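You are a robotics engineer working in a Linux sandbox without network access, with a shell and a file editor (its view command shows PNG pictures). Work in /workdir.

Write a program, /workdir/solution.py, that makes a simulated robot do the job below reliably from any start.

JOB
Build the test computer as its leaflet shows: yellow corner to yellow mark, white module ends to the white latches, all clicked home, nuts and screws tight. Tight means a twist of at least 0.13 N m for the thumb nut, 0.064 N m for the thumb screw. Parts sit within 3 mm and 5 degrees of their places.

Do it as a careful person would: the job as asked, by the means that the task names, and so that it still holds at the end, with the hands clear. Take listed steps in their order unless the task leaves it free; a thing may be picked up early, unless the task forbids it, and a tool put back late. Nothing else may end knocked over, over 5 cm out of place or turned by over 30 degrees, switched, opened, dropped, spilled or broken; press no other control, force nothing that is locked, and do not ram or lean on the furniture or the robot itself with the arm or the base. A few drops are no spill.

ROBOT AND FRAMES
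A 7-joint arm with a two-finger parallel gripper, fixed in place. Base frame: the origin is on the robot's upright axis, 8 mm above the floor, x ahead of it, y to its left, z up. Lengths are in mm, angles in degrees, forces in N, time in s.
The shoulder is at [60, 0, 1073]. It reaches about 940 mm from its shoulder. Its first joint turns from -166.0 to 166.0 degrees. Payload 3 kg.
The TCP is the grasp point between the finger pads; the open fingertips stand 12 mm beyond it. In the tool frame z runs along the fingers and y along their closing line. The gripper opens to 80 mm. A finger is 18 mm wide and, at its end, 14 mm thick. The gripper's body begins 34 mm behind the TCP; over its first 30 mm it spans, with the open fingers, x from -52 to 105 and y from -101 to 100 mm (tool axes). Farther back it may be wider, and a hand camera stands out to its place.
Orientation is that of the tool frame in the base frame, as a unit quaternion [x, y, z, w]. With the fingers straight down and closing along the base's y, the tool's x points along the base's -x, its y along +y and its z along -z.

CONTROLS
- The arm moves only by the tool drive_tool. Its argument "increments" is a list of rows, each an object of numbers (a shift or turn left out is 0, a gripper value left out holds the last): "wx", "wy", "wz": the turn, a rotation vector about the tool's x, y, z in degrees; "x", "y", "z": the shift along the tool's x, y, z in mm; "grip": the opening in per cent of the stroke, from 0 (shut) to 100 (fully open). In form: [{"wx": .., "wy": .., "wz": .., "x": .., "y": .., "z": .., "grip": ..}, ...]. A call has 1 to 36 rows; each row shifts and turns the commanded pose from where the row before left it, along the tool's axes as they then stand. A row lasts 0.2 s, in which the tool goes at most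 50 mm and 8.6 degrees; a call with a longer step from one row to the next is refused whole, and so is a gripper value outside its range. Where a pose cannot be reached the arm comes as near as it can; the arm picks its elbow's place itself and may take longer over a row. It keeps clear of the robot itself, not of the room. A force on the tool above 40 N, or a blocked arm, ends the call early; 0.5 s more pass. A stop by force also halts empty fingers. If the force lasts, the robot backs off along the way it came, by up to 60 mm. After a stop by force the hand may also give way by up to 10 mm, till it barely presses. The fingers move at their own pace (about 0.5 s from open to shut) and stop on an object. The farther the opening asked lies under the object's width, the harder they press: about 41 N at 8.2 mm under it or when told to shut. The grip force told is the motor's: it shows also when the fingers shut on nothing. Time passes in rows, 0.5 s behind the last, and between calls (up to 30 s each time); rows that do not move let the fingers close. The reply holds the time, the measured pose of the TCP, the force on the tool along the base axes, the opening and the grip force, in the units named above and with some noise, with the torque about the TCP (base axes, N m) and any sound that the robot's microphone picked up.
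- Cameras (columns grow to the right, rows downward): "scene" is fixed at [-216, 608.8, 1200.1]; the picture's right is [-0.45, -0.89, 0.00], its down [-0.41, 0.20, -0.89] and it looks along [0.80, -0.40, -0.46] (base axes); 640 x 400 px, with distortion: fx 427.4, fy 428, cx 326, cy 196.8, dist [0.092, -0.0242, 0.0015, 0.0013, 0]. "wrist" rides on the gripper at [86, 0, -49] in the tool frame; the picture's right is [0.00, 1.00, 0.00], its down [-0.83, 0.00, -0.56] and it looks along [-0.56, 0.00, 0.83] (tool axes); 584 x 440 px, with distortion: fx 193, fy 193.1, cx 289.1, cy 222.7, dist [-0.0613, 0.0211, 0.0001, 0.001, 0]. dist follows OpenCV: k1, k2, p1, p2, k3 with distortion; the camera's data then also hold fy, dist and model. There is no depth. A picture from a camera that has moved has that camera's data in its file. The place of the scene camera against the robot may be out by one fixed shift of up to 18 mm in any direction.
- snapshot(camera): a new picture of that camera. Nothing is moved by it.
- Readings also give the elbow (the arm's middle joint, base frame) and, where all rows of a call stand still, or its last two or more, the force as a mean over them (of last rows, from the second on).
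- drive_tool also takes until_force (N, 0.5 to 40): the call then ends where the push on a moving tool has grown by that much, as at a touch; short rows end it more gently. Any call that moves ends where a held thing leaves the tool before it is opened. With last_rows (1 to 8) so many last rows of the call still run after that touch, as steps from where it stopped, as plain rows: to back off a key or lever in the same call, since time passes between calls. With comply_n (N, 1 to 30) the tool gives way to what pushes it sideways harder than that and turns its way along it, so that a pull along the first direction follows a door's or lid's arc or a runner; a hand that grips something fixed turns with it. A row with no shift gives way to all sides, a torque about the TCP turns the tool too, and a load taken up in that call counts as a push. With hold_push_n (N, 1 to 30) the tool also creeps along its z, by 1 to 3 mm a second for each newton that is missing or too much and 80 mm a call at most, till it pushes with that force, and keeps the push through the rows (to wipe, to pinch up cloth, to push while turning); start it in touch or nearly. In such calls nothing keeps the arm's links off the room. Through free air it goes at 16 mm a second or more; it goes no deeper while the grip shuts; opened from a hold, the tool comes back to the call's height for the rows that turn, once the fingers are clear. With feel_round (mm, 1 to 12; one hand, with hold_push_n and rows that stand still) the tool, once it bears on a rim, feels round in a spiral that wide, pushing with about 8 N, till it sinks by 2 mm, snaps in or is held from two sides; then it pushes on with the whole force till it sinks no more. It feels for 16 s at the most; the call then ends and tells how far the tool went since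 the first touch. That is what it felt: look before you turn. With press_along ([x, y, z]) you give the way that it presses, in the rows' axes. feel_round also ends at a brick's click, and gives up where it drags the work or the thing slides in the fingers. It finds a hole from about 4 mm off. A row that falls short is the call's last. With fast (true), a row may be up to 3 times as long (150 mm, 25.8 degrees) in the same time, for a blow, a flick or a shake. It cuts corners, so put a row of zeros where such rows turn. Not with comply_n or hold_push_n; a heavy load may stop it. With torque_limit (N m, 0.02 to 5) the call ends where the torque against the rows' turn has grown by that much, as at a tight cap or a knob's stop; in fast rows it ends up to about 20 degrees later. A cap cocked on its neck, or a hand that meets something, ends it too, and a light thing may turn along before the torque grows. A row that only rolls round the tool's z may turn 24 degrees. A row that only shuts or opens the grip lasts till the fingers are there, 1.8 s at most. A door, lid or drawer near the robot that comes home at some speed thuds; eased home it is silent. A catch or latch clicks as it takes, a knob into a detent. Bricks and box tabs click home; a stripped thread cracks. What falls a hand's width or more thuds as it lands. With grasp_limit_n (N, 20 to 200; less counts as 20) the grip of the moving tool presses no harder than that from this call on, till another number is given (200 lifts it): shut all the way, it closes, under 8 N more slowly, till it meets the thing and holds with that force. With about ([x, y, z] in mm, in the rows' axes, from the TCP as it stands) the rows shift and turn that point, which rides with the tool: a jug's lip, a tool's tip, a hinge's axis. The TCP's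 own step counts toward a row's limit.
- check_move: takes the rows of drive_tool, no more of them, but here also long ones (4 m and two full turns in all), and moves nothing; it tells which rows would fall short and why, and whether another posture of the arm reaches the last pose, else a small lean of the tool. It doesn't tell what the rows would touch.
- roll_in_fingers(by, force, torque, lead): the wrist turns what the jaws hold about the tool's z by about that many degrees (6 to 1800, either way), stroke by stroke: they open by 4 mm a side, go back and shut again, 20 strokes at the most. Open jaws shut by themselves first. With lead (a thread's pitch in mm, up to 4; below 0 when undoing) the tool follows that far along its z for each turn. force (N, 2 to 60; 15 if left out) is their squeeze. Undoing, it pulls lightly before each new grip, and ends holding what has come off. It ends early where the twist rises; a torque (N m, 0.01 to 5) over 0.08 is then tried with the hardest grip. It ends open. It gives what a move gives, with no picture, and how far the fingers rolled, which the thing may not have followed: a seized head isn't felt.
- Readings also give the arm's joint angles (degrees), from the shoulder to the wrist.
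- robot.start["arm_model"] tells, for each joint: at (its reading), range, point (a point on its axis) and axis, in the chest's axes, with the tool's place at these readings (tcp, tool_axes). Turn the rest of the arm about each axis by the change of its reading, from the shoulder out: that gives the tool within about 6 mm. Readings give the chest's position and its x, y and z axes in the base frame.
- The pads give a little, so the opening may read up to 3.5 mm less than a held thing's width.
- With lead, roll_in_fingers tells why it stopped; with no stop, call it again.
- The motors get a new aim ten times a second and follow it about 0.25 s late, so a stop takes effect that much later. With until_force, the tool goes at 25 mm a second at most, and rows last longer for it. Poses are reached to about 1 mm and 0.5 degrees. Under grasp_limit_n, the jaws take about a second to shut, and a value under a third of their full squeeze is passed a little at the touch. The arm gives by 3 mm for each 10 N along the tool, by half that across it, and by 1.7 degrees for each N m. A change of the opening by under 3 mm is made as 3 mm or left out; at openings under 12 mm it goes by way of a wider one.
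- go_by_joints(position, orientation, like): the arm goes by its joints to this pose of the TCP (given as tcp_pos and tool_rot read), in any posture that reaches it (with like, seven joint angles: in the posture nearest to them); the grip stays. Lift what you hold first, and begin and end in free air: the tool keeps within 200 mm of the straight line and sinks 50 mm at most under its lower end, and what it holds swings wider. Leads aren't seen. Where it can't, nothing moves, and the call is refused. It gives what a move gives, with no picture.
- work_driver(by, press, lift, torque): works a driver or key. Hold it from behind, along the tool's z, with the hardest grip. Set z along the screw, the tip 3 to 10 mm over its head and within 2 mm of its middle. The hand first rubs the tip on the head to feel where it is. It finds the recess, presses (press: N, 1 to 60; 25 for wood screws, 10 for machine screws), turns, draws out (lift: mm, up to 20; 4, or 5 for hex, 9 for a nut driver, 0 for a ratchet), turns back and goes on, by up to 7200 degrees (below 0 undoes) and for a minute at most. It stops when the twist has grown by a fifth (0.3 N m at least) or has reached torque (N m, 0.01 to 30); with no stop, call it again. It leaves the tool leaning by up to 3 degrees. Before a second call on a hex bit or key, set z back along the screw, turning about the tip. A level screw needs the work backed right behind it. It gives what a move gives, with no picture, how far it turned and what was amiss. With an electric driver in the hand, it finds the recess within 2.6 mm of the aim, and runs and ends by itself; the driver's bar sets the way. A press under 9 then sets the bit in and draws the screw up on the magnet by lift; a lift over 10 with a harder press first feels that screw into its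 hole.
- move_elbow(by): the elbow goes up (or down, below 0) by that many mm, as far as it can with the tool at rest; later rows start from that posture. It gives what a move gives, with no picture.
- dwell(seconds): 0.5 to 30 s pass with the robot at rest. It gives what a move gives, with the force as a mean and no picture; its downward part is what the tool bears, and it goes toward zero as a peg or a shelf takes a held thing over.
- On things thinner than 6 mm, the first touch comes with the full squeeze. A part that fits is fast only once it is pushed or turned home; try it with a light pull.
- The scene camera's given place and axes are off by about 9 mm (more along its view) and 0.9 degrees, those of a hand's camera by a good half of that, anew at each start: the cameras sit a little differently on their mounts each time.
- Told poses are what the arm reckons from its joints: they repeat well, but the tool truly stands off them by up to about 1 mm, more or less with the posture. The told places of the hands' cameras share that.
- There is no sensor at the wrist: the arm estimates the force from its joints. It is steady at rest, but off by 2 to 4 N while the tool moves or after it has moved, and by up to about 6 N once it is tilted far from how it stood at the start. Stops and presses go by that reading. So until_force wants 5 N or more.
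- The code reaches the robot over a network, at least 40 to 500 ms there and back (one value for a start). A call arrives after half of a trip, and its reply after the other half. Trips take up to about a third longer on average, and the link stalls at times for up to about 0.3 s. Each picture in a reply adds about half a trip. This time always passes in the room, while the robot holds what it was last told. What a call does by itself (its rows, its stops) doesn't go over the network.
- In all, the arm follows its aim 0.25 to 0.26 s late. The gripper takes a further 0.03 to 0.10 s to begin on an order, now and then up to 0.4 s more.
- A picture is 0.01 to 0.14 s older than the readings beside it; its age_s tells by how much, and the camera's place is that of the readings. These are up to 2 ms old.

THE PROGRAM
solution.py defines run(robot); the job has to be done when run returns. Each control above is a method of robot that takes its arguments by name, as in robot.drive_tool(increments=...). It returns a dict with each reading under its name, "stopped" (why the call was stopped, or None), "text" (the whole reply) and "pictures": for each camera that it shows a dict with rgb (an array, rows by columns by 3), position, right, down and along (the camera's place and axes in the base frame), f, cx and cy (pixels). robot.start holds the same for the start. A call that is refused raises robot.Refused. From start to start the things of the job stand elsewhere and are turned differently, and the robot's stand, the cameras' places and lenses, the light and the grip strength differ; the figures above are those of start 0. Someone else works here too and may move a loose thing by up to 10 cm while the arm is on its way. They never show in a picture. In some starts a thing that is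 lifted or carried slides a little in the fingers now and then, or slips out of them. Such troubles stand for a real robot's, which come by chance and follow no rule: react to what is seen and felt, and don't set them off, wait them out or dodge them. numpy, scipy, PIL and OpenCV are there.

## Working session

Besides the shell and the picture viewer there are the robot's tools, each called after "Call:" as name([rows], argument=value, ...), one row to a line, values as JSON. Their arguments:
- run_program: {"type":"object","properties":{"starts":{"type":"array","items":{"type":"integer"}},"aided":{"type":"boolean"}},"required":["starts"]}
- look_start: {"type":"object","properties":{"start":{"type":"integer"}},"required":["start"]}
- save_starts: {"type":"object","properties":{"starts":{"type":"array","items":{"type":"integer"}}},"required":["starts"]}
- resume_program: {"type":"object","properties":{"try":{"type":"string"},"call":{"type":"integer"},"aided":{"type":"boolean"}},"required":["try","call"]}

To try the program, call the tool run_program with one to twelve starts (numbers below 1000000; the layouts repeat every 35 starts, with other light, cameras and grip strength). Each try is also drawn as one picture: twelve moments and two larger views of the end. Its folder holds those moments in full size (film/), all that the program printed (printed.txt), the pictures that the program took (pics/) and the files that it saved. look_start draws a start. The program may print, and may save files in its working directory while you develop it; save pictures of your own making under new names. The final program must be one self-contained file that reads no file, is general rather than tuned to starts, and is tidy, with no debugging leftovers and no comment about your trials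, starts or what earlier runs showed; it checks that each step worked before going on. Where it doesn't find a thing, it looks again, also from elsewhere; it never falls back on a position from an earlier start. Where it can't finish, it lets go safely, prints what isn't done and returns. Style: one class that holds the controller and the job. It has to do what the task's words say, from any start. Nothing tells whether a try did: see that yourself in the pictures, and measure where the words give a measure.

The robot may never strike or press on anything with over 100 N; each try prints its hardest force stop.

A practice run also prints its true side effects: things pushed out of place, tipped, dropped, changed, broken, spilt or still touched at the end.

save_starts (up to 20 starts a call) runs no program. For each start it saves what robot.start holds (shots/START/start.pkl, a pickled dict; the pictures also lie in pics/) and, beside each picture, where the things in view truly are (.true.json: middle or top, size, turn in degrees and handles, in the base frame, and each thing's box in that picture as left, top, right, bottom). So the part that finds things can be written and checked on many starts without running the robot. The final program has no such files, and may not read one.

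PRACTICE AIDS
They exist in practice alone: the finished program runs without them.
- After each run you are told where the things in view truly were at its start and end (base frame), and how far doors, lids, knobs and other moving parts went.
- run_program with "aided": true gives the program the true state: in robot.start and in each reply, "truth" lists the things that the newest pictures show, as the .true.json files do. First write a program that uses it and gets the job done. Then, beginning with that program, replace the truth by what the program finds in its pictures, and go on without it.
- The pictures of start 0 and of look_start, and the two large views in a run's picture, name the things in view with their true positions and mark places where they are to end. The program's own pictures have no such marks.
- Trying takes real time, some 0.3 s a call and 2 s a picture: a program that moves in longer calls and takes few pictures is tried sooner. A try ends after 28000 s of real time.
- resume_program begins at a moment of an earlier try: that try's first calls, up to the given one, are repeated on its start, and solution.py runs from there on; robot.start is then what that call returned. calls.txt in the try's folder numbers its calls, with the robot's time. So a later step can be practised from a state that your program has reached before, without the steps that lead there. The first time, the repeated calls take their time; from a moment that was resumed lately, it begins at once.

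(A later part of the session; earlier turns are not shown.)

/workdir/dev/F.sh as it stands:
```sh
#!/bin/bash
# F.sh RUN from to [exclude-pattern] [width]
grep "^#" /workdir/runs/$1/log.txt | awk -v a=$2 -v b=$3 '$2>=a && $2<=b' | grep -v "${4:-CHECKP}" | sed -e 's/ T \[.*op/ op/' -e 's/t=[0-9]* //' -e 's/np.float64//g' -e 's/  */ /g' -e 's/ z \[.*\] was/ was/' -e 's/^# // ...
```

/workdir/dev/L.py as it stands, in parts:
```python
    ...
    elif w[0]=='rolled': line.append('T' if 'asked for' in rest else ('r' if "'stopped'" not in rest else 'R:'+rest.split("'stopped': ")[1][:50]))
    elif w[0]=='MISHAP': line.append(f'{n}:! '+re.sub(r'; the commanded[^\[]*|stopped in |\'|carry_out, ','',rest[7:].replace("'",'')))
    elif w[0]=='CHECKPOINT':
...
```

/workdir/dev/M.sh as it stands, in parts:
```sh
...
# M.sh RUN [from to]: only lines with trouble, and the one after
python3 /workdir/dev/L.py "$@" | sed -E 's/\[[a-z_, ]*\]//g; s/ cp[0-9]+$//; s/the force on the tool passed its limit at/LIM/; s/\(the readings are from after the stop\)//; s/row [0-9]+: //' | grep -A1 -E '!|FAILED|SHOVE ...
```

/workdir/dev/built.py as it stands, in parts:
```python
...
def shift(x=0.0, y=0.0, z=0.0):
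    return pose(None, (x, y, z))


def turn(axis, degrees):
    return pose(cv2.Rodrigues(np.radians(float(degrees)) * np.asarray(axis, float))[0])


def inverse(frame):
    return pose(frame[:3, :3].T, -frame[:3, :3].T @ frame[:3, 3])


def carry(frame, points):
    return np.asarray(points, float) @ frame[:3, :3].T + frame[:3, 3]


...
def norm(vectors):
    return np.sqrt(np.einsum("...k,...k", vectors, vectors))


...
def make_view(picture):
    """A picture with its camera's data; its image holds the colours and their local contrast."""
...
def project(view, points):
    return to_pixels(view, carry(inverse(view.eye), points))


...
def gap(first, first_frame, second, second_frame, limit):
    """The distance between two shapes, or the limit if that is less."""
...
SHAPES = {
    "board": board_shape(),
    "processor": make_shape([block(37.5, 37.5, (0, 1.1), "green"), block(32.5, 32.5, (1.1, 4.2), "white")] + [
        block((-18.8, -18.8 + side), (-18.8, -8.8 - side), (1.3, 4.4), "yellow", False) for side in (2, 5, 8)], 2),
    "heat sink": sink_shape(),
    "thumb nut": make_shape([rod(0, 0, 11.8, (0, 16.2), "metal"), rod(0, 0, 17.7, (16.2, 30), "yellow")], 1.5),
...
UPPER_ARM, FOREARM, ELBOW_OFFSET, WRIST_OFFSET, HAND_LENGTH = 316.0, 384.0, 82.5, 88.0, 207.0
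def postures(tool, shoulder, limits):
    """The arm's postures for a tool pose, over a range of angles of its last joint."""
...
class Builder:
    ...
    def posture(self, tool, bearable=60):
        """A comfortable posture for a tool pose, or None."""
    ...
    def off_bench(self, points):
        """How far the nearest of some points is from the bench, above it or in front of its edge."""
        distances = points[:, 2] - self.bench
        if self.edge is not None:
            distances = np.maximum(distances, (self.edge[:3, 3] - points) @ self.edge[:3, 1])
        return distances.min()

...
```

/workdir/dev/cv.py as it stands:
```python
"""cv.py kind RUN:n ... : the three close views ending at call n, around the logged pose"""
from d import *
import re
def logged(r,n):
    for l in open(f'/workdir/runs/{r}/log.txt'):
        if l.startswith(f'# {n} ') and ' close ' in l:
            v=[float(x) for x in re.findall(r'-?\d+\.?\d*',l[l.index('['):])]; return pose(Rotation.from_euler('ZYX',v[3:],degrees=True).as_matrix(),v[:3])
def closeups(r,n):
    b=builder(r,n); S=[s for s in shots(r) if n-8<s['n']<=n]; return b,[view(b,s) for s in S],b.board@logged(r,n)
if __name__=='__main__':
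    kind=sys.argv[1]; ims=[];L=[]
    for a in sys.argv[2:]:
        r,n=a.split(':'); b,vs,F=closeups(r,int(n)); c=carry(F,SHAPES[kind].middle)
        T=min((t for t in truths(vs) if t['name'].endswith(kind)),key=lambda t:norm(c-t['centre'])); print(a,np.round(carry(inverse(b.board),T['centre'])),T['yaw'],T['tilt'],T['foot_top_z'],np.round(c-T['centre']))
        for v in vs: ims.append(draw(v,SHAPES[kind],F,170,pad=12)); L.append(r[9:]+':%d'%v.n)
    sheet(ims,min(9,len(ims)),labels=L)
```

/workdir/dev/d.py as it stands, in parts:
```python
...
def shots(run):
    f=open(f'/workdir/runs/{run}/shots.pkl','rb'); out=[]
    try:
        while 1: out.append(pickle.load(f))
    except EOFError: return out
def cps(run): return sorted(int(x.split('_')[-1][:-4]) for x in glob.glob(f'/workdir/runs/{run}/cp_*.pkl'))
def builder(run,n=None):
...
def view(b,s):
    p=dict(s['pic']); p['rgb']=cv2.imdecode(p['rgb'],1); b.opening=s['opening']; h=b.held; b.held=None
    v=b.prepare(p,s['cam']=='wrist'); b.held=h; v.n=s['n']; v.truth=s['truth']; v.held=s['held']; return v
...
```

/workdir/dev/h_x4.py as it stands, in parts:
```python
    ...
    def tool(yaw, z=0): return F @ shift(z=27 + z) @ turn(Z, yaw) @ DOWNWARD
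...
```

Call:
run_program(starts=[196,183,186,197], aided=true)

```text
start 196: the program ran to its end; ended at 4592 s after 1966 calls; force stops 1, the hardest at 40 N; side effects: none; picture: runs/047_start196/film.png
truly, at the start (base frame, mm): processor middle [521.0, 87.0, 748.0], turned -52.0 degrees; heat sink middle [783.0, 274.0, 753.0], turned -56.0 degrees; thumb nut middle [832.0, 163.0, 741.0], turned 33.0 degrees; thumb nut middle [770.0, 97.0, 741.0], turned -47.0 degrees; cooler fan middle [735.0, 30.0, 740.0], turned -79.0 degrees; long memory module middle [597.0, 227.0, 757.0], turned -52.0 degrees; long memory module middle [613.0, 207.0, 757.0], turned -52.0 degrees; long memory module middle [629.0, 187.0, 757.0], turned -52.0 degrees; long memory module middle [645.0, 166.0, 757.0], turned -52.0 degrees; graphics card middle [305.0, 599.0, 773.0], turned -43.0 degrees; network card middle [85.0, 603.0, 738.0], turned -137.0 degrees; sound card middle [244.0, 664.0, 773.0], turned -43.0 degrees; thumb screw middle [385.0, 619.0, 739.0], turned -156.0 degrees; thumb screw middle [226.0, 332.0, 739.0], turned 38.0 degrees; thumb screw middle [331.0, 694.0, 739.0], turned -171.0 degrees; boot stick middle [681.0, 111.0, 760.0], turned -20.0 degrees
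truly, at the end (base frame, mm): heat sink middle [469.0, 333.0, 782.0], turned 137.0 degrees; thumb nut middle [434.0, 294.0, 784.0], turned 88.0 degrees; thumb nut middle [505.0, 371.0, 784.0], turned -14.0 degrees; cooler fan middle [469.0, 333.0, 806.0], turned -43.0 degrees; long memory module middle [515.0, 291.0, 776.0], turned -43.0 degrees; long memory module middle [531.0, 276.0, 776.0], turned -43.0 degrees; long memory module middle [424.0, 375.0, 776.0], turned -43.0 degrees; long memory module middle [408.0, 390.0, 776.0], turned -43.0 degrees; graphics card middle [428.0, 458.0, 792.0], turned -43.0 degrees; network card middle [408.0, 492.0, 792.0], turned -43.0 degrees; sound card middle [375.0, 515.0, 792.0], turned -43.0 degrees; thumb screw middle [481.0, 512.0, 831.0], turned -66.0 degrees; thumb screw middle [452.0, 539.0, 831.0], turned -36.0 degrees; thumb screw middle [423.0, 566.0, 831.0], turned 178.0 degrees; boot stick middle [405.0, 262.0, 781.0], turned -43.0 degrees; mainboard test frame middle [439.0, 380.0, 779.0], turned -43.0 degrees

start 183: the program ran to its end; ended at 4448 s after 2220 calls; force stops 0; side effects: none; picture: runs/047_start183/film.png
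truly, at the start (base frame, mm): processor middle [505.0, 161.0, 755.0], turned -7.0 degrees; heat sink middle [819.0, 277.0, 760.0], turned -7.0 degrees; thumb nut middle [595.0, 54.0, 749.0], turned -156.0 degrees; thumb nut middle [427.0, 190.0, 749.0], turned -8.0 degrees; cooler fan middle [695.0, 153.0, 748.0], turned -17.0 degrees; long memory module middle [591.0, 276.0, 765.0], turned -31.0 degrees; long memory module middle [613.0, 263.0, 765.0], turned -31.0 degrees; long memory module middle [635.0, 249.0, 765.0], turned -31.0 degrees; long memory module middle [658.0, 236.0, 765.0], turned -31.0 degrees; graphics card middle [271.0, 678.0, 780.0], turned -30.0 degrees; network card middle [237.0, 710.0, 780.0], turned -30.0 degrees; sound card middle [196.0, 728.0, 780.0], turned -30.0 degrees; thumb screw middle [38.0, 556.0, 747.0], turned -159.0 degrees; thumb screw middle [93.0, 590.0, 747.0], turned -67.0 degrees; thumb screw middle [256.0, 537.0, 747.0], turned 179.0 degrees; boot stick middle [622.0, 99.0, 767.0], turned -34.0 degrees
truly, at the end (base frame, mm): heat sink middle [448.0, 363.0, 790.0], turned -34.0 degrees; thumb nut middle [419.0, 319.0, 792.0], turned -41.0 degrees; thumb nut middle [478.0, 405.0, 792.0], turned 24.0 degrees; cooler fan middle [448.0, 363.0, 814.0], turned -34.0 degrees; long memory module middle [518.0, 314.0, 784.0], turned -34.0 degrees; long memory module middle [379.0, 409.0, 784.0], turned -34.0 degrees; long memory module middle [500.0, 327.0, 784.0], turned -34.0 degrees; long memory module middle [397.0, 397.0, 784.0], turned -34.0 degrees; graphics card middle [763.0, 115.0, 751.0], turned 32.0 degrees; network card middle [-24.0, 588.0, 746.0], turned 160.0 degrees; sound card middle [631.0, 20.0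, 746.0], turned -35.0 degrees; thumb screw middle [38.0, 556.0, 747.0], turned -159.0 degrees; thumb screw middle [93.0, 590.0, 747.0], turned -67.0 degrees; thumb screw middle [256.0, 537.0, 747.0], turned 179.0 degrees; boot stick middle [622.0, 99.0, 767.0], turned -34.0 degrees; stick holder middle [622.0, 99.0, 747.0], turned -34.0 degrees
truly, parts that move: mailer right inner wall turns from 90 (shut) to 0 (open) degrees: -0 at the start, -0 to -0 on the way, -0 at the end; mailer right front ear turns from 90 (shut) to 0 (open) degrees: -0 at the start, -0 to -0 on the way, -0 at the end
Not finished (stopped in row 5: the force on the tool changed by as much as was asked; the commanded pose now lies on the row's line, as far along as the tool got). Still to be fitted: sound card, network card, graphics card, thumb screw, thumb screw, thumb screw, boot stick.

start 186: the program ran to its end; ended at 4286 s after 1968 calls; force stops 1, the hardest at 46 N; side effects: none; picture: runs/047_start186/film.png
truly, at the start (base frame, mm): processor middle [574.0, 71.0, 763.0], turned -58.0 degrees; heat sink middle [910.0, 244.0, 768.0], turned -104.0 degrees; thumb nut middle [721.0, 371.0, 756.0], turned -118.0 degrees; thumb nut middle [869.0, 23.0, 756.0], turned 127.0 degrees; cooler fan middle [699.0, 42.0, 755.0], turned -50.0 degrees; long memory module middle [695.0, 260.0, 772.0], turned -37.0 degrees; long memory module middle [716.0, 244.0, 772.0], turned -37.0 degrees; long memory module middle [736.0, 229.0, 772.0], turned -37.0 degrees; long memory module middle [757.0, 213.0, 772.0], turned -37.0 degrees; graphics card middle [373.0, 576.0, 788.0], turned -50.0 degrees; network card middle [353.0, 617.0, 788.0], turned -50.0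 degrees; sound card middle [320.0, 648.0, 788.0], turned -50.0 degrees; thumb screw middle [296.0, 477.0, 754.0], turned 144.0 degrees; thumb screw middle [84.0, 465.0, 754.0], turned 23.0 degrees; thumb screw middle [199.0, 510.0, 754.0], turned 99.0 degrees; boot stick middle [642.0, 141.0, 775.0], turned -32.0 degrees
truly, at the end (base frame, mm): heat sink middle [514.0, 287.0, 798.0], turned 143.0 degrees; thumb nut middle [546.0, 329.0, 799.0], turned 148.0 degrees; thumb nut middle [483.0, 246.0, 799.0], turned 43.0 degrees; cooler fan middle [514.0, 287.0, 821.0], turned 143.0 degrees; long memory module middle [465.0, 324.0, 791.0], turned -37.0 degrees; long memory module middle [582.0, 237.0, 791.0], turned -37.0 degrees; long memory module middle [564.0, 250.0, 791.0], turned -37.0 degrees; long memory module middle [447.0, 338.0, 791.0], turned -37.0 degrees; graphics card middle [460.0, 408.0, 807.0], turned -37.0 degrees; network card middle [437.0, 439.0, 807.0], turned -37.0 degrees; sound card middle [401.0, 459.0, 807.0], turned -36.0 degrees; thumb screw middle [443.0, 515.0, 846.0], turned -6.0 degrees; thumb screw middle [507.0, 467.0, 846.0], turned -97.0 degrees; thumb screw middle [475.0, 491.0, 846.0], turned 18.0 degrees; boot stick middle [458.0, 211.0, 797.0], turned 143.0 degrees; mainboard test frame middle [479.0, 331.0, 794.0], turned -37.0 degrees
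truly, parts that move: mailer right inner wall turns from 90 (shut) to 0 (open) degrees: -0 at the start, -0 to -0 on the way, -0 at the end

start 197: the program ran to its end; ended at 4546 s after 2021 calls; force stops 0; side effects: none; picture: runs/047_start197/film.png
truly, at the start (base frame, mm): processor middle [570.0, 193.0, 765.0], turned -61.0 degrees; heat sink middle [809.0, 273.0, 770.0], turned 80.0 degrees; thumb nut middle [695.0, 190.0, 758.0], turned -93.0 degrees; thumb nut middle [433.0, 227.0, 758.0], turned -43.0 degrees; cooler fan middle [770.0, 165.0, 757.0], turned 159.0 degrees; long memory module middle [645.0, 376.0, 774.0], turned -37.0 degrees; long memory module middle [666.0, 361.0, 774.0], turned -37.0 degrees; long memory module middle [687.0, 345.0, 774.0], turned -37.0 degrees; long memory module middle [707.0, 329.0, 774.0], turned -37.0 degrees; graphics card middle [272.0, 655.0, 790.0], turned -17.0 degrees; network card middle [233.0, 679.0, 790.0], turned -17.0 degrees; sound card middle [188.0, 687.0, 790.0], turned -17.0 degrees; thumb screw middle [217.0, 535.0, 756.0], turned 152.0 degrees; thumb screw middle [285.0, 544.0, 756.0], turned 147.0 degrees; thumb screw middle [345.0, 641.0, 756.0], turned -127.0 degrees; boot stick middle [650.0, 139.0, 777.0], turned -59.0 degrees
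truly, at the end (base frame, mm): heat sink middle [476.0, 390.0, 800.0], turned 145.0 degrees; thumb nut middle [447.0, 346.0, 801.0], turned -70.0 degrees; thumb nut middle [506.0, 431.0, 801.0], turned 23.0 degrees; cooler fan middle [476.0, 390.0, 823.0], turned 145.0 degrees; long memory module middle [408.0, 437.0, 793.0], turned -35.0 degrees; long memory module middle [527.0, 353.0, 793.0], turned -35.0 degrees; long memory module middle [426.0, 424.0, 793.0], turned -35.0 degrees; long memory module middle [545.0, 340.0, 793.0], turned -35.0 degrees; graphics card middle [419.0, 508.0, 809.0], turned -35.0 degrees; network card middle [395.0, 539.0, 809.0], turned -35.0 degrees; sound card middle [359.0, 558.0, 809.0], turned -35.0 degrees; thumb screw middle [465.0, 568.0, 848.0], turned -27.0 degrees; thumb screw middle [399.0, 614.0, 848.0], turned 151.0 degrees; thumb screw middle [432.0, 591.0, 848.0], turned -28.0 degrees; boot stick middle [422.0, 311.0, 799.0], turned 145.0 degrees; mainboard test frame middle [440.0, 432.0, 796.0], turned -35.0 degrees
truly, parts that move: mailer right inner wall turns from 90 (shut) to 0 (open) degrees: -0 at the start, -0 to -0 on the way, -0 at the end
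```

```bash
cd /workdir; python3 dev/L.py 045_start196 >/dev/null; python3 dev/L.py 047_start183 | sed -E 's/ cp[0-9]+$//; s/the force on the tool changed by as much as was asked/TOUCH/; s/, (glide|drive)//g' | grep -E "^[0-9]+:(gfx|snd|net|GIVE)" | cut -c1-260
```

```text
1147:snd0.99@-356,135,-16 FIT30(0,0,55;-90,0,180)->-138,45 h1.11 c1.4/1.6 1161:! FORCED [insert, weigh]
1177:snd2.39@-290,2,-11 1186:snd2.07@-290,2,-12 MOVE594(12,32,30;60,0,-90)->449,-150 h2.47 c58.1/59.0 1199:ERR1.3,-1.6,3.1
1215:gfx1.17@-267,142,-16 FIT35(-6,0,53;-90,0,180)->-58,45 h1.15 c13.9/13.5 1229:! FORCED [insert, weigh]
1245:gfx1.35@-281,17,-8 1254:gfx1.76@-280,17,-9 MOVE45(7,18,32;-105,0,90)->404,58 h2.38 c62.6/63.0
1282:net1.5@-312,139,-16 FIT67(0,0,49;-90,0,180)->-98,45 h0.88 c1.4/1.6 1296:! FORCED [insert, weigh]
1312:net3.76@-287,16,-18 1321:net3.43@-287,16,-18 MOVE254(11,0,26;-105,0,90)->-457,-181 h4.62 c51.8/52.9 1330:SHORT 11 row 9, 10, 11 (row 9: the arm would meet the robot's body; short by 20.0 mm and 3.0 degrees; another  1332:SHORT 5 row 3, 4, 5 (row 3: the ar
1409:net3.84@-272,-2,-19 MOVE330(7,90,68;-90,0,90)->-480,-124 h4.18 c1.2/1.5 1429:! row 3: the arm was blocked (arm near the robots body)[release]
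1442:gfx1.02@404,58,-10 MOVE37(5,20,32;-90,0,90)->470,-55 h2.57 c62.4/63.0
1471:gfx0.95@470,-56,-9 MOVE35(7,18,32;-105,0,90)->404,58 h2.51 c62.6/63.0
1499:gfx1.12@404,58,-9 MOVE38(5,20,32;-90,0,90)->470,-55 h2.59 c62.4/63.0
1527:gfx0.94@470,-55,-9 MOVE36(7,18,32;-105,0,90)->404,58 h2.49 c62.6/63.0
1555:gfx1.08@404,58,-9 MOVE41(5,20,32;90,-0,-90)->470,-55 h1.78 c62.6/63.0
1583:gfx1.06@470,-56,-9 MOVE36(7,18,32;-105,0,90)->404,58 h2.5 c62.6/63.0
1611:gfx1.1@404,58,-9 MOVE41(5,20,32;90,-0,-90)->470,-55 h1.84 c62.4/63.0
1639:gfx1.06@470,-55,-9 MOVE35(7,18,32;-105,0,90)->404,58 h2.39 c62.6/63.0
1667:gfx1.06@405,58,-9 MOVE37(5,20,32;-90,0,90)->470,-55 h2.53 c62.4/63.0
1695:gfx0.91@470,-56,-9 MOVE35(7,18,32;-105,0,90)->404,58 h2.42 c62.6/63.0
1723:gfx1.1@404,58,-9 MOVE41(5,20,32;90,-0,-90)->470,-55 h1.82 c62.4/63.0
1751:gfx1.07@470,-55,-9 MOVE36(7,18,32;-105,0,90)->404,58 h2.46 c62.6/63.0
1779:gfx1.09@405,58,-9 MOVE37(5,20,32;-90,0,90)->470,-55 h2.57 c62.4/63.0
1807:gfx0.9@470,-56,-9 MOVE35(7,18,32;-105,0,90)->404,58 h2.41 c62.6/63.0 1814:! row 4: the held thing left the tool[pick]
1830:gfx0.28@463,-75,-9 1848:gfx0.93@471,-56,-9 MOVE45(8,18,32;60,0,-90)->349,8 h2.67 c62.6/63.0 1859:SLID0.7,-0.3,1.1
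1876:snd1.9@448,-150,-18 FIT239(0,0,60;90,0,180)->-138,45 c1.2/1.6 1890:SLID-3.3,-4.7,8.5 1891:! row 5: TOUCH[insert, settle]
1907:snd2.16@-288,40,-11 1916:snd2.12@-288,41,-12 MOVE605(11,0,30;75,0,-90)->419,-150 h2.6 c58.1/59.0
1946:gfx1.4@349,8,-9 MOVE31(5,20,32;90,-0,-90)->443,56 h2.69 c62.4/63.0
1974:gfx0.75@443,56,-9 MOVE38(5,20,32;-90,0,90)->486,-35 h2.23 c62.4/63.0
2002:gfx0.97@485,-35,-9 MOVE46(5,20,32;-90,0,90)->486,-50 h2.3 c62.4/63.0
2030:gfx1.01@486,-50,-9 MOVE45(5,20,32;-90,0,90)->486,-50 h2.38 c62.6/63.0
2058:gfx0.98@486,-50,-9 MOVE45(5,20,32;-90,0,90)->486,-50 h2.4 c62.4/63.0
2086:gfx0.92@486,-50,-9 MOVE46(5,20,32;-90,0,90)->486,-50 h2.42 c62.4/63.0
2115:gfx0.98@486,-50,-9 MOVE45(5,20,32;-90,0,90)->486,-50 h2.46 c62.4/63.0
2143:gfx0.98@486,-50,-9 MOVE46(5,20,32;-90,0,90)->486,-50 h2.4 c62.4/63.0
2171:gfx1.0@486,-50,-9 MOVE46(5,20,32;-90,0,90)->486,-50 h2.42 c62.4/63.0
2199:gfx0.93@486,-50,-9 MOVE46(5,20,32;-90,0,90)->486,-50 h2.46 c62.4/63.0
2218:GIVE UP Traceback (most recent call last): 2220:END [[], [], [], [], [], [('snd', (-138.0, 45.0, 3.0)), ('net', (-98.0, 45.0, 3.0)), ('gfx', (-58.0, 45.0, 3.0
```

```bash
cd /workdir; for s in 196 186 197 183; do echo == $s; grep -E "MISHAP|DEAD" runs/047_start$s/log.txt | grep -v FORCED | sed -E "s/; the commanded[^[]*//; s/'//g; s/the force on the tool changed by as much as was asked/TOUCH/; s/, (glide|drive)//g; s/\(the readings.*stop\)//; s/t=[0-9]+ MISHAP//; s/carry_out, //" | cut -c1-150 | head -$([ $s = 183 ] && echo 3 || echo 12); done
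```

```text
== 196
# 122  stopped in row 2: the force on the tool passed its limit at 40 N [pick]
# 184  stopped in row 18: the held thing left the tool[insert, travel, find_way, follow]
# 316  stopped in row 4: the held thing left the tool[pick]
# 783  stopped in row 23: the held thing left the tool[insert, travel, find_way, follow]
# 1226  the sound card was not gripped [pick]
# 1456  the sound card was not gripped [pick]
# 1473  the sound card was not gripped [pick]
# 1491  the sound card was not gripped [pick]
== 186
# 72  stopped in row 5: the held thing left the tool[pick]
# 89  stopped in row 4: the held thing left the tool[pick]
# 124  stopped in row 3: the held thing left the tool[pick]
# 343  stopped in row 6: the held thing left the tool[insert, travel, find_way, follow]
# 502  the arm fell short [next_move, examine, close_views, look, travel, find_way, follow]
== 197
# 76  stopped in row 5: the held thing left the tool[insert, travel, find_way, follow]
# 487  stopped in row 5: the held thing left the tool[pick]
# 1513  stopped in row 11: the arm was blocked[pick, approach]
# 1610  stopped in row 2: the arm was blocked (forearm on something outside)[pick, approach, settle]
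# 1864  the boot stick was not gripped [pick]
# 1881  the boot stick was not gripped [pick]
# 1898  the boot stick was not gripped [pick]
== 183
# 684  stopped in row 4: the held thing left the tool[insert, travel, find_way, follow]
# 709  stopped in row 5: the held thing left the tool[pick]
# 847  stopped in row 5: the held thing left the tool[pick]
```

```bash
cd /workdir; bash dev/F.sh 047_start183 1442 1500 'CHECKP|hover|closed|in hand|touch' 150; echo; bash dev/F.sh 047_start183 1321 1432 'CHECKP|hover|closed|in hand|WAY' 130 | awk 'NR<8 || /HOME|MISHAP|PLAN|touch|close/' | head -24; echo; bash dev/F.sh 047_start183 1876 1892 'CHECKP' 190
```

```text
1442 close graphics card 1.02 [403.6 58.2 -9.5] ypr [136.5 -89.5 -12.2]
1442 level 1.01 [0.4 0.5]
1442 PLAN graphics card move 37 [ 5. 20. 31.5] ypr [-90. 0. 90.] -> [469.9 -55.3 -8.8] ypr [ 15.2 -90. -40.9]
1446 hover graphics card 2.57 1.02 [ 0.5 -0.6 0.3] ERR [-0.7 -0.7 0.2] yaw 163.0 tilt 90 z [740.0, 762.0]
1448 closed 62.4 want 63.0 32.9 [-0.4, 0.6, -2.3]
1451 in hand graphics card 62.4 False [(0.44, '0.5 -0.1 -0.3d'), (0.44, '0.5 -0.2 -0.3d')] ERR [ 0.6 -0.9 1. ] yaw 38.0 tilt 90 was ERR [ 0.2 -0.6 0.9
1454 in hand graphics card 62.4 False [(0.41, '0.0 -0.0 0.0d'), (0.42, '0.0 -0.0 0.0d')] ERR [-0.1 -0.5 0.4] yaw -54.0 tilt 90 was ERR [-0.1 -0.4 0.4]
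1458 touch [ 0.2 -0. -0. ] ypr [-0. -0.1 0.1] F [-1.1, -0.33, -0.7] op 62.4 {}
1462 CHECKPOINT move done
1471 close graphics card 0.95 [470. -55.5 -9. ] ypr [-87.1 -90. 61.5]
1471 level 0.94 [0. 0.]
1471 PLAN graphics card move 35 [ 6.9 18.1 31.5] ypr [-105. 0. 90.] -> [404.4 58.1 -8.8] ypr [ 15.2 -90. 109.1]
1474 hover graphics card 2.51 0.95 [-0.1 0.1 0.1] ERR [-0.8 -0.5 0.4] yaw 13.0 tilt 90 z [740.0, 762.0]
1476 closed 62.6 want 63.0 32.6 [-0.9, -0.5, -2.7]
1479 in hand graphics card 62.6 False [(0.41, '-0.2 -0.1 -0.3d'), (0.41, '-0.2 -0.1 -0.3d')] ERR [ 0.2 -0.5 -0.2] yaw -99.0 tilt 90 was ERR [ 0.1 -0.7
1482 in hand graphics card 62.6 False [(0.37, '0.1 -0.3 -0.3d'), (0.37, '-0.0 -0.3 -0.3d')] ERR [-0.1 -0.6 0.5] yaw 28.0 tilt 90 was ERR [-0.2 -0.5 0.
1486 touch [-0.2 -0.5 0. ] ypr [-0.2 0.2 -0.3] F [0.58, 0.57, 0.84] op 62.6 {}
1490 CHECKPOINT move done
1499 close graphics card 1.12 [404.5 58. -9.2] ypr [130.3 -89.5 -6.3]
1499 level 1.11 [0.3 0.5]
1499 PLAN graphics card move 38 [ 5. 20. 31.5] ypr [-90. 0. 90.] -> [469.9 -55.3 -8.8] ypr [ 15.2 -90. -40.9]

1321 close network card 3.43 [-286.6 16. -18.1] ypr [-56.9 -86.4 75.6]
1321 level 3.38 [0.3 0.9]
1321 PLAN network card move 254 [10.7 0. 26.4] ypr [-105. 0. 90.] -> [-457.2 -180.7 -18.3] ypr [-51.2 -74.6 13.2]
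1324 hover network card 4.62 3.43 [ 0.2 -0.1 0.3] ERR [ 0.1 -0.6 -0. ] yaw -106.0 tilt 90 z [732.0, 759.0]
1326 closed 51.8 want 52.9 32.6 [0.6, -1.2, -1.5]
1329 in hand network card 51.8 False [(0.57, '-0.2 0.0 -0.0d'), (0.58, '-0.2 0.0 -0.0d')] ERR [-0.4 -0.5 0.4] yaw -101.0 tilt 90 w
1330 SHORT 11 row 9, 10, 11 (row 9: the arm would meet the robot's body; short by 20.0 mm and 3.0 degrees; another posture of the 
1339 GO HOME
1393 MISHAP a pose is out of reach ['carry_out', 'put_down', 'travel']
1409 close network card 3.84 [-271.9 -2.5 -19.3] ypr [-69.9 -76.3 13. ]
1409 PLAN network card move 330 [ 7. 90. 68.2] ypr [-90. 0. 90.] -> [-480.5 -124. -5.5] ypr [-165.7 -71.4 90. ]
1414 closed 1.2 want 1.5 33.4 [0.9, -0.3, -1.1]
1426 touch [-2.1 -0.2 0.2] ypr [ 0.1 -0.2 0.1] F [3.31, -0.37, 1.19] op 1.2 {}
1429 MISHAP stopped in row 3: the arm was blocked (arm near the robot's body); the commanded pose is now the measured one ['carry_

1876 close sound card 1.9 [ 448.2 -149.8 -17.7] ypr [ 4.1 -86.6 86. ]
1876 level 1.89 [0.2 0.2]
1876 PLAN sound card fit 239 [ 0. 0. 60.] ypr [ 90. 0. 180.] -> [-138. 45. 3.] ypr [0. 0. 0.]
1881 closed 1.2 want 1.6 32.8 [1.5, -2.1, -1.2]
1884 in hand sound card 1.2 False [(0.48, '-0.1 0.1 -0.3d'), (0.48, '-0.1 0.2 -0.3d')] ERR [-0.4 -0.4 0.3] yaw -31.0 tilt 90 was ERR [-0.8 -0.5 0.3] y
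1890 in hand sound card 1.0 True [(0.24, '0.2 -0.0 0.1d'), (0.36, '1.1 3.3 11.6d')] ERR [-3.3 -4.7 8.5] yaw -34.0 tilt 3 was ERR [-6.6 -9.4 7.2] y
1890 base 0.31 [-0.24 0.1 0.03]
1891 MISHAP stopped in row 5: the force on the tool changed by as much as was asked; the commanded pose now lies on the row's line, as far along as the tool got ['carry_out', 'insert', 'sett
```

```bash
cd /workdir; f() { python3 dev/L.py $1 $2 $3 | sed -E 's/ cp[0-9]+$//; s/the force on the tool changed by as much as was asked/TOUCH/; s/, (glide|drive)//g; s/\(the readings.*stop\)//' | cut -c1-175; echo; }; f 047_start196 100 140; f 047_start196 1195 1260;  f 047_start196 1400 1540; f 047_start197 1465 1650; f 047_start197 1840 1960; grep -m1 -B1 "hardest at" runs/047_start186/log.txt | cut -c1-330
```

```text
100:cpu1.87@-196,45,-22 100:SHOVE cpu False 56 [ 0. -46.] 37 [-197.6 102.2 -0.2] ypr [-179.3 -1.5 168.6]
116:cpu1.78@-191,9,-22 RESCUE541(-3,0,15;180,-15,180)->360,-120 h1.72 c36.1/37.6 122:! row 2: the force on the tool passed its limit at 40 N [pick]
135:cpu3.37@360,-90,-18

cp1201
1210:snd1.83@327,182,-18 1219:snd1.6@327,183,-18 RESCUE712(18,76,20;61,8,-76)->289,112 h2.37 c0.0/34.6 1226:! the snd was not gripped [pick]
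1237:net3.88@-379,-95,-18 MOVE438(9,20,26;-90,0,90)->-223,-163 h4.09 c51.8/52.9

1400:ERR2.0,0.5,2.6 1410:p0e(1.1,0.1,6.0) 1413:SLID-0.0,-0.6,0.3 <snap> 1428:p0e(0.2,0.7,-0.4) I2.06(-0.6,-0.8,1.0)z-0.2
1449:snd1.63@320,193,-18 RESCUE713(18,76,20;61,8,-76)->289,112 h2.4 c0.0/34.6 1456:! the snd was not gripped [pick]
1467:snd1.61@318,202,-18 RESCUE713(18,76,20;61,8,-76)->289,112 h2.33 c0.0/34.6 1473:! the snd was not gripped [pick]
1502:snd1.72@313,215,-18 MOVE890(13,-35,30;60,0,-90)->389,-150 h2.1 c58.0/59.0
1532:snd1.52@389,-150,-18 FIT246(0,0,60;90,0,180)->-138,45 c1.1/1.6

1466:SLID-4.6,1.2,8.4
1481:screw1.65@-255,-37,-14 MOVE220(-6,0,12;-90,-0,-90)->-228,198 h1.62 c23.7/25.0 1489:ERR-0.6,-0.2,2.3 1492:ERR-0.2,1.3,2.4
1509:screw1.44@-227,198,-15 FIT81(-9,0,22;180,41,180)->-138,135 h1.86 1513:! row 11: the arm was blocked[pick, approach]
1524:screw1.74@-291,-4,-15 MOVE163(-6,0,19;180,-90,0)->-213,-16 h0.61 c12.4/13.8 1532:SLID-0.2,-0.5,3.5 1535:SLID-0.7,1.4,1.8
1552:screw1.22@-213,-16,-15 FIT103(-9,0,21;180,46,180)->-138,135 h1.91 c12.4/13.5 1560:ERR-0.7,0.2,2.1 1566:ERR0.1,0.3,1.7 1572:p2e(0.3,0.0,5.1) r r T T I0.65(0.7,0.3,-0.9)z-2
1605:screw1.07@-227,198,-15 FIT136(-9,0,22;180,41,180)->-98,135 h1.79 1610:! row 2: the arm was blocked (forearm on something outside)[pick, approach, settle]
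1621:screw1.08@-199,112,-15 MOVE363(-8,1,15;73,-34,100)->-213,-16 h1.15 c12.4/25.4 1631:ERR-3.0,4.3,0.6 1636:ERR-5.2,-2.4,1.6

cp1840
1849:stick1.29@269,-16,-14 1858:stick1.31@269,-15,-14 RESCUE669(-16,2,17;76,-4,74)->292,-89 h2.14 c0.0/42.1 1864:! the stick was not gripped [pick]
1875:stick1.16@258,-8,-14 RESCUE864(16,2,17;-76,4,74)->394,12 h1.26 c0.0/42.1 1881:! the stick was not gripped [pick]
1892:stick1.37@247,-9,-14 RESCUE945(17,-0,13;-104,-4,74)->483,-162 h1.89 c0.0/33.8 1898:! the stick was not gripped [pick]
1909:stick1.38@241,3,-14 1909:SHOVE stick True 69 [ 12. -44.] 0 [220.8 -0. 9.2] ypr [ -0.6 -0.1 -174.5]
1925:stick1.42@246,-6,-18 1934:stick1.52@246,-6,-18 1934:SHOVE stick True 70 [ 33. -33.] 0 [232.3 -11.2 1.5] ypr [-90.8 -1.1 170.5]
1950:stick1.56@261,-23,-18 MOVE353(0,10,28;90,75,180)->165,-146 h2.78 c16.8/17.3 1958:ERR0.2,0.4,1.7

# 1151 t=2360 press [ 0.5  1.5 -1.6] ypr [-0.  -0.5  0.8] F [-1.9, -0.56, 31.3] T [-0.06, -0.12, -0.09] op 5.5 {}
1152 [2474] drive_tool {'increments': '7 rows grip None'} -> {'stopped': 'stopped in row 5: the force on the tool passed its limit at 46 N (the readings are from after the stop); the commanded pose is now the measured one', 't': 2361.5, 'tcp_pos': [582.7, 237.1, 810.6], 'force': [-2.6, 1.7, 3.0], 'ft_torque': [-0.32, -0.04, -0.1
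```

```bash
cd /workdir; sed -n 84,101p src/c_models.py; grep -h "was blocked" runs/0[34]*/log.txt | grep -v "^#" | wc -l; cd dev; cat > t77.py <<'E'
from d import *
import re,os
for d in sorted(glob.glob('/workdir/runs/0[34]*_start*')):
    run=d.split('/')[-1]
    if not os.path.exists(d+'/log.txt') or not cps(run): continue
    for l in open(d+'/log.txt'):
        if l[:1].isdigit() and 'was blocked' in l:
            b=builder(run); g=lambda k: np.array(eval(re.search(r"'%s': (\[[^\]]*\])"%k,l).group(1)))
            print(run,l.split()[0],re.search(r"blocked[^;]*",l).group()[:45],'tcp',np.round(carry(inverse(b.board),g('tcp_pos'))),g('joint angles').round(),g('force').round())
E
python3 t77.py | cut -c1-200; sed -n '/^def postures/,/^def to_polar/p' ../src/*.py
```

```text
    "processor stand": make_shape([block(44, 44, (0, 3.3), "pink"), block(22, 22, (3.3, 13), "pink")]),
    "stick stand": make_shape([block(40, 30, (0, 14), "pink")]),
    "module tray": make_shape([block(104, 145, (0, 12.8), "pink")], 4),
    "card rack": make_shape([block(135.2, 96.2, (0, 12.8), "pink"), block((33, 40.6), 80, (12.8, 19), "pink")] + [
        block(about(x, 2.7), 85.6, (12.8, 12.85), "any") for x, _, _ in RACK_SLOTS.values()], 4),
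    "screw stand": make_shape([block(107.5, 29.8, (0, 10.8), "pink")] + [
        rod(x, 0, 3.8, (10.8, 10.85), "any") for x in (-38, 0, 38)]),
    "label feeder": make_shape([block(119, (-49.5, 59), (0, 73.2), "black"), block(90, (-83.3, -8), (74.8, 75.4), "white")], 6),
    "leaflet": make_shape([block(420, (0, 1.4), (0, 297), "white"), block(410, (1.4, 90), (-10, 290), "any", False),
                           block((82, 163), (-0.3, 0), (12, 81), "teal")], 10),
    "bench": make_shape([block((x, x + 200), (0, 700), (-0.5, 0), "any") for x in range(-600, 600, 200)], 8),
    "backdrop": make_shape([block(1800, (0, 100), (0, 300), "any", False)], 25),
    "flanks": make_shape([block((side * 490, side * 1100), (0, 100), (0, 300), "any", False) for side in (-1, 1)], 25),
    "other work": make_shape([block(x, y, (0, top), "any", False) for x, y, top in (
        ((492, 540), (92, 175), 20), ((525, 540), (-170, -95), 32), ((540, 1100), (-195, 400), 45),
        ((-570, -1100), (-195, 400), 55))], 25),
    "pedestal": make_shape([block((-330, 110), 510, (-600, -320), "any", False),
                            rod(0, 0, 250, (-330, 80), "any", False), rod(-260, 190, 110, (-330, 600), "any", False)], 25),
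8
030_start21 1112 blocked (arm near the robot's body) tcp [-471. -248.  144.] [108.  37.  23. 116. -84. 108.  68.] [ 1. -2.  3.]
030_start21 1176 blocked (arm near the robot's body) tcp [-469. -243.  160.] [108.  34.  22. 118. -84. 106.  66.] [ 2. -2.  1.]
035_start65 354 blocked (arm near the robot's body) tcp [ 24. -89. 104.] [-56.   2.  95. 160. -74.  -1.  94.] [ 1. -2.  2.]
036_start57 1154 blocked (arm near the robot's body) tcp [-271. -242.   82.] [112.  32.   8. 141. -78.  95.  87.] [4. 0. 1.]
040_start144 795 blocked (arm near the robot's body) tcp [-330.  147.  184.] [-56. -36. 144.  92.  34.  63. -23.] [-1.  3. -1.]
047_start183 1429 blocked (arm near the robot's body) tcp [-421.  -38.   41.] [123.  41. -28. 108.   2.  44. 117.] [ 0.  0. -2.]
047_start197 1513 blocked tcp [-251.  194.   -0.] [ 87.  86. -24.  31. -24.  76. -70.] [-2. -1. -0.]
047_start197 1610 blocked (forearm on something outside) tcp [-245.  194.   -3.] [ 83.  86. -12.  29. -37.  79. -68.] [-3. -2. -1.]
def postures(tool, shoulder, limits):
    """The arm's postures for a tool pose, over a range of angles of its last joint."""
    last = np.radians(np.tile(np.arange(limits[6, 0] + 2, limits[6, 1], 1.0), 2))[:, None]
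    branch = np.repeat([[1], [-1]], len(last) // 2, axis=0)
    x, y, z = tool[:3, :3].T
    outward, axis6 = np.sin(last) * y - np.cos(last) * x, np.sin(last) * x + np.cos(last) * y
    wrist = tool[:3, 3] - shoulder - HAND_LENGTH * z - WRIST_OFFSET * outward
    a, b = 2 * (UPPER_ARM * FOREARM - ELBOW_OFFSET ** 2), 2 * ELBOW_OFFSET * (UPPER_ARM + FOREARM)
    stretch = (norm(wrist) ** 2 - UPPER_ARM ** 2 - FOREARM ** 2 - 2 * ELBOW_OFFSET ** 2) / np.hypot(a, b)
    bend = (np.arctan2(b, a) + np.arccos(np.clip(stretch, -1, 1)))[:, None]
    along = UPPER_ARM * np.cos(bend) + ELBOW_OFFSET * np.sin(bend) + FOREARM
    across = ELBOW_OFFSET * (np.cos(bend) - 1) - UPPER_ARM * np.sin(bend)
    flat = wrist - axis6 * np.sum(wrist * axis6, 1, keepdims=True)
    cosine = along / norm(flat)[:, None]
    axis5 = cosine * unit(flat) + branch * np.sqrt(np.maximum(1 - cosine ** 2, 0)) * np.cross(axis6, unit(flat))
    inward = (wrist - along * axis5) / across
    axis4, axis3 = np.cross(axis5, inward), np.cos(bend) * axis5 - np.sin(bend) * inward

    def angle(first, second, axis):
        return np.arctan2(np.sum(np.cross(first, second) * axis, 1), np.sum(first * second, 1))

    axis2 = unit(np.cross(Z, axis3))
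    axis2 *= np.where(np.sum(axis2 * axis4, 1) < 0, -1, 1)[:, None]
    joints = np.degrees(np.column_stack([
        np.arctan2(-axis2[:, 0], axis2[:, 1]), angle(Z, axis3, axis2), angle(axis2, axis4, axis3), bend,
        angle(axis4, axis6, axis5), (angle(axis5, z, axis6) + 1.5) % (2 * np.pi) - 1.5, last]))
    slack = np.minimum(joints - limits[:, 0], limits[:, 1] - joints).min(1)
    real = (np.abs(stretch) < 1) & (np.abs(cosine[:, 0]) < 1) & (slack > 0)
    swivel = np.degrees(angle(unit(np.cross(Z, wrist)), axis4, unit(wrist)))
    elbow = UPPER_ARM * axis3 + ELBOW_OFFSET * np.cross(axis4, axis3)
    return Record(joints=joints[real], slack=slack[real], swivel=swivel[real],
                  wrist=wrist[real] + shoulder, elbow=elbow[real] + shoulder)


DOWNWARD = pose(np.diag([-1.0, 1.0, -1.0]))


def from_polar(shoulder, values):
    """The tool pose for bearing, radius, height, sideward and inward lean, and roll."""
    bearing, radius, height, sideward, inward, roll = values
    return (shift(*shoulder[:2]) @ turn(Z, bearing) @ nudge([radius, 0, height, *np.radians([sideward, inward, 0])])
            @ DOWNWARD @ turn(Z, roll))


def to_polar(shoulder, tool, joints):
```

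```bash
cd /workdir/dev; export OMP_NUM_THREADS=1 OPENBLAS_NUM_THREADS=1; cat > t78.py <<'E'
from d import *
run='047_start197'; b=builder(run,1509)
S=[s for s in shots(run)]
sc=[s for s in S if s['cam']=='scene'][0]; w=[s for s in S if s['n']==1512][0]
v=view(b,w); tool=v.tool@shift(z=30)
f=postures(tool,b.shoulder,b.limits); i=np.argmin(norm(f.joints-[87,86,-24,31,-24,76,-70])); print(f.joints[i])
I=inverse(b.board); print('wrist',carry(I,f.wrist[i]),f.wrist[i],'elbow',carry(I,f.elbow[i]),f.elbow[i]); p=b.posture(tool); print(p.joints,carry(I,p.wrist),carry(I,p.elbow))
pic=dict(sc['pic']); pic['rgb']=cv2.imdecode(pic['rgb'],1); V=make_view(pic); im=cv2.resize(pic['rgb'][:,:,::-1],None,fx=1.6,fy=1.6)
for P,c in ((tool[:3,3],(0,0,255)),(f.wrist[i],(0,255,0)),(f.elbow[i],(255,0,0))):
    a,g=project(V,np.array([P,np.r_[P[:2],b.bench]]))*1.6; cv2.circle(im,tuple(a.astype(int)),6,c,2); cv2.line(im,tuple(a.astype(int)),tuple(g.astype(int)),c,1)
cv2.imwrite('../v/a.png',im)
E
python3 t78.py
```

```text
[ 87.85  83.7  -24.03  35.3  -24.73  74.5  -69.  ]
wrist [-360.5    73.97  159.02] [182.76 692.62 932.08] elbow [-209.82 -274.47  259.75] [ 105.79  320.87 1032.78]
[ 79.93  82.97  -0.95  32.93 -48.41  79.06 -65.  ] [-357.59   77.3   163.29] [-198.12 -269.23  256.8 ]
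```

View /workdir/v/a.png

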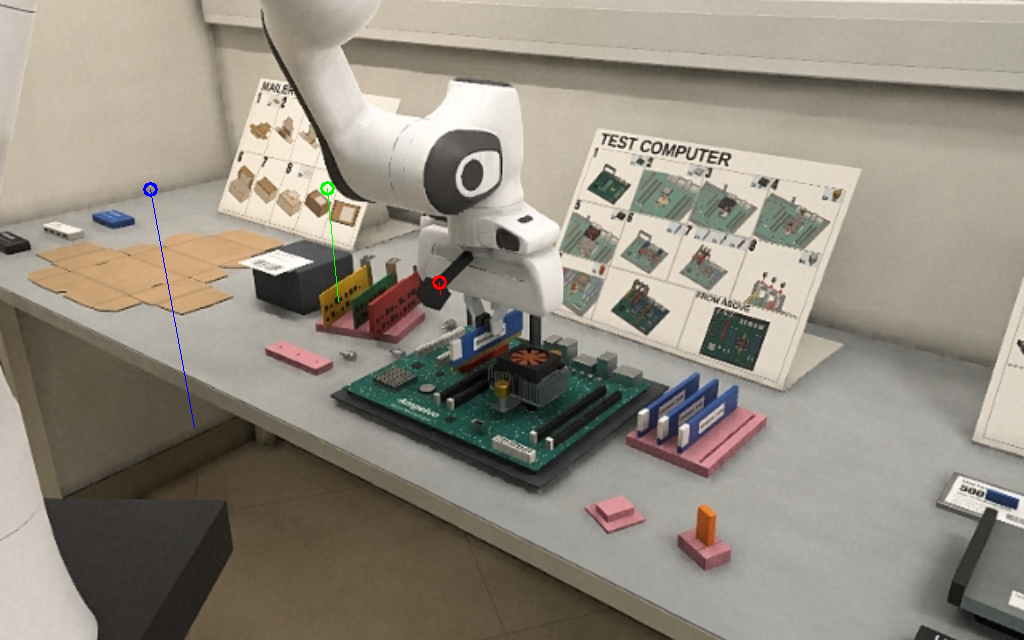

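```bash
cd /workdir/dev; export OMP_NUM_THREADS=1 OPENBLAS_NUM_THREADS=1; cat > t79.py <<'E'
from d import *
import re,os
def fk(q,sh):
    F=shift(*sh)@turn(Z,q[0])@turn(Y,q[1])@turn(Z,q[2])@shift(ELBOW_OFFSET,0,UPPER_ARM)@turn(Y,q[3])@shift(-ELBOW_OFFSET,0,FOREARM)@turn(Z,q[4])
    return F
for d in sorted(glob.glob('/workdir/runs/04[01457]_start*')):
    run=d.split('/')[-1]; b=builder(run,200); out={}
    T=[t for t in b.things if t.kind in ('board','label feeder','leaflet','other work','flanks','pedestal')]
    for l in open(d+'/log.txt'):
        if l[:1].isdigit() and 'joint angles' in l and 'grasp_limit' in l or (l[:1].isdigit() and 'was blocked' in l):
            q=eval(re.search(r"'joint angles': (\[[^\]]*\])",l).group(1)); F=fk(q,b.shoulder); p=carry(F,(0,70,0))
            for k,g in [(t.kind,gap(SHAPES['joint'],shift(*p),t.shape,t.frame,20.)) for t in T]+[('bench',b.off_bench(p[None])-65)]:
                if g<5: out.setdefault(k,[]).append('%s:%.0f%s'%(l.split()[0],g,'B'*('was blocked' in l)))
    if out: print(run,out)
E
python3 t79.py | tr -d "'" | cut -c1-200; cd ..; python3 - <<'E'
import re,glob
rows=[]
for d in sorted(glob.glob('runs/0[34]*_start*/log.txt')):
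    if d<'runs/039': continue
    L=[l for l in open(d) if l[0]=='#']
    for i,l in enumerate(L):
        m=re.search(r'PLAN (.*) rescue (\d+) \[.*?\] ypr \[([^\]]*)\]',l)
        if m:
            e=next(x for x in L[i+1:] if 'MISHAP' in x or 'move done' in x)
            rows.append((int(m.group(2)),m.group(1)[:9],re.sub(r'\s+',' ',m.group(3)),'ok' if 'move done' in e else e.split('MISHAP')[1].split(':')[-1][:34]))
for r in sorted(rows): print(*r)
E
```

```text
040_start174 {board: [916:-4]}
041_start163 {label feeder: [1025:3]}
044_start175 {label feeder: [1046:1]}
045_start197 {label feeder: [984:-11]}
045_start223 {pedestal: [880:3]}
047_start197 {label feeder: [1513:-8B, 1610:-10B, 1740:-10]}Traceback (most recent call last):
  File "<stdin>", line 9, in <module>
StopIteration
```

```bash
cd /workdir; python3 - <<'E'
import re,glob
rows=[]
for d in sorted(glob.glob('runs/0[34]*_start*/log.txt')):
    if d<'runs/039': continue
    L=[l for l in open(d) if l[0]=='#']
    for i,l in enumerate(L):
        m=re.search(r'PLAN (.*) rescue (\d+) \[.*?\] ypr \[([^\]]*)\]',l)
        if m:
            e=next((x for x in L[i+1:] if 'MISHAP' in x or 'move done' in x),'MISHAP ?')
            rows.append((int(m.group(2)),m.group(1)[:9],re.sub(r'\s+',' ',m.group(3)),'ok' if 'move done' in e else e.split('MISHAP')[1].split(':')[-1][:34]))
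for r in sorted(rows): print(*r)
E
cd dev; python3 cv.py "boot stick" 047_start197:1858; cp ../v/a.png ../v/b.png; python3 cv.py "sound card" 047_start196:1219; python3 -c "
import cv2,numpy as np
cv2.imwrite('../v/a.png',np.hstack([cv2.imread('../v/b.png'),cv2.imread('../v/a.png')]))"
```

```text
541 processor 180. -15. 180.  the force on the tool passed its 
553 processor -90. 30. 180. ok
669 boot stic 75.6 -4.1 74.5  the boot stick was not gripped ['
712 sound car  61. 7.9 -76.1  the sound card was not gripped ['
713 sound car  61. 7.9 -76.1  the sound card was not gripped ['
713 sound car  61. 7.9 -76.1  the sound card was not gripped ['
757 memory mo  164. 45. -180.  ?
828 processor 180. 45. 0. ok
834 processor 90. 30. 0. ok
864 boot stic -75.6 4.1 74.5  the boot stick was not gripped ['
938 processor -90. 15. 0. ok
945 boot stic -104.4 -4.1 74.5  the boot stick was not gripped ['
1002 sound car  46.1 11.2 -78.5  the sound card was not gripped ['
047_start197:1858 [248. -10. -15.] -53.0 90 [749.0, 767.0] [1. 1. 1.]
047_start196:1219 [311. 219. -17.] -168.0 90 [724.0, 752.0] [-0.  0.  0.]
```

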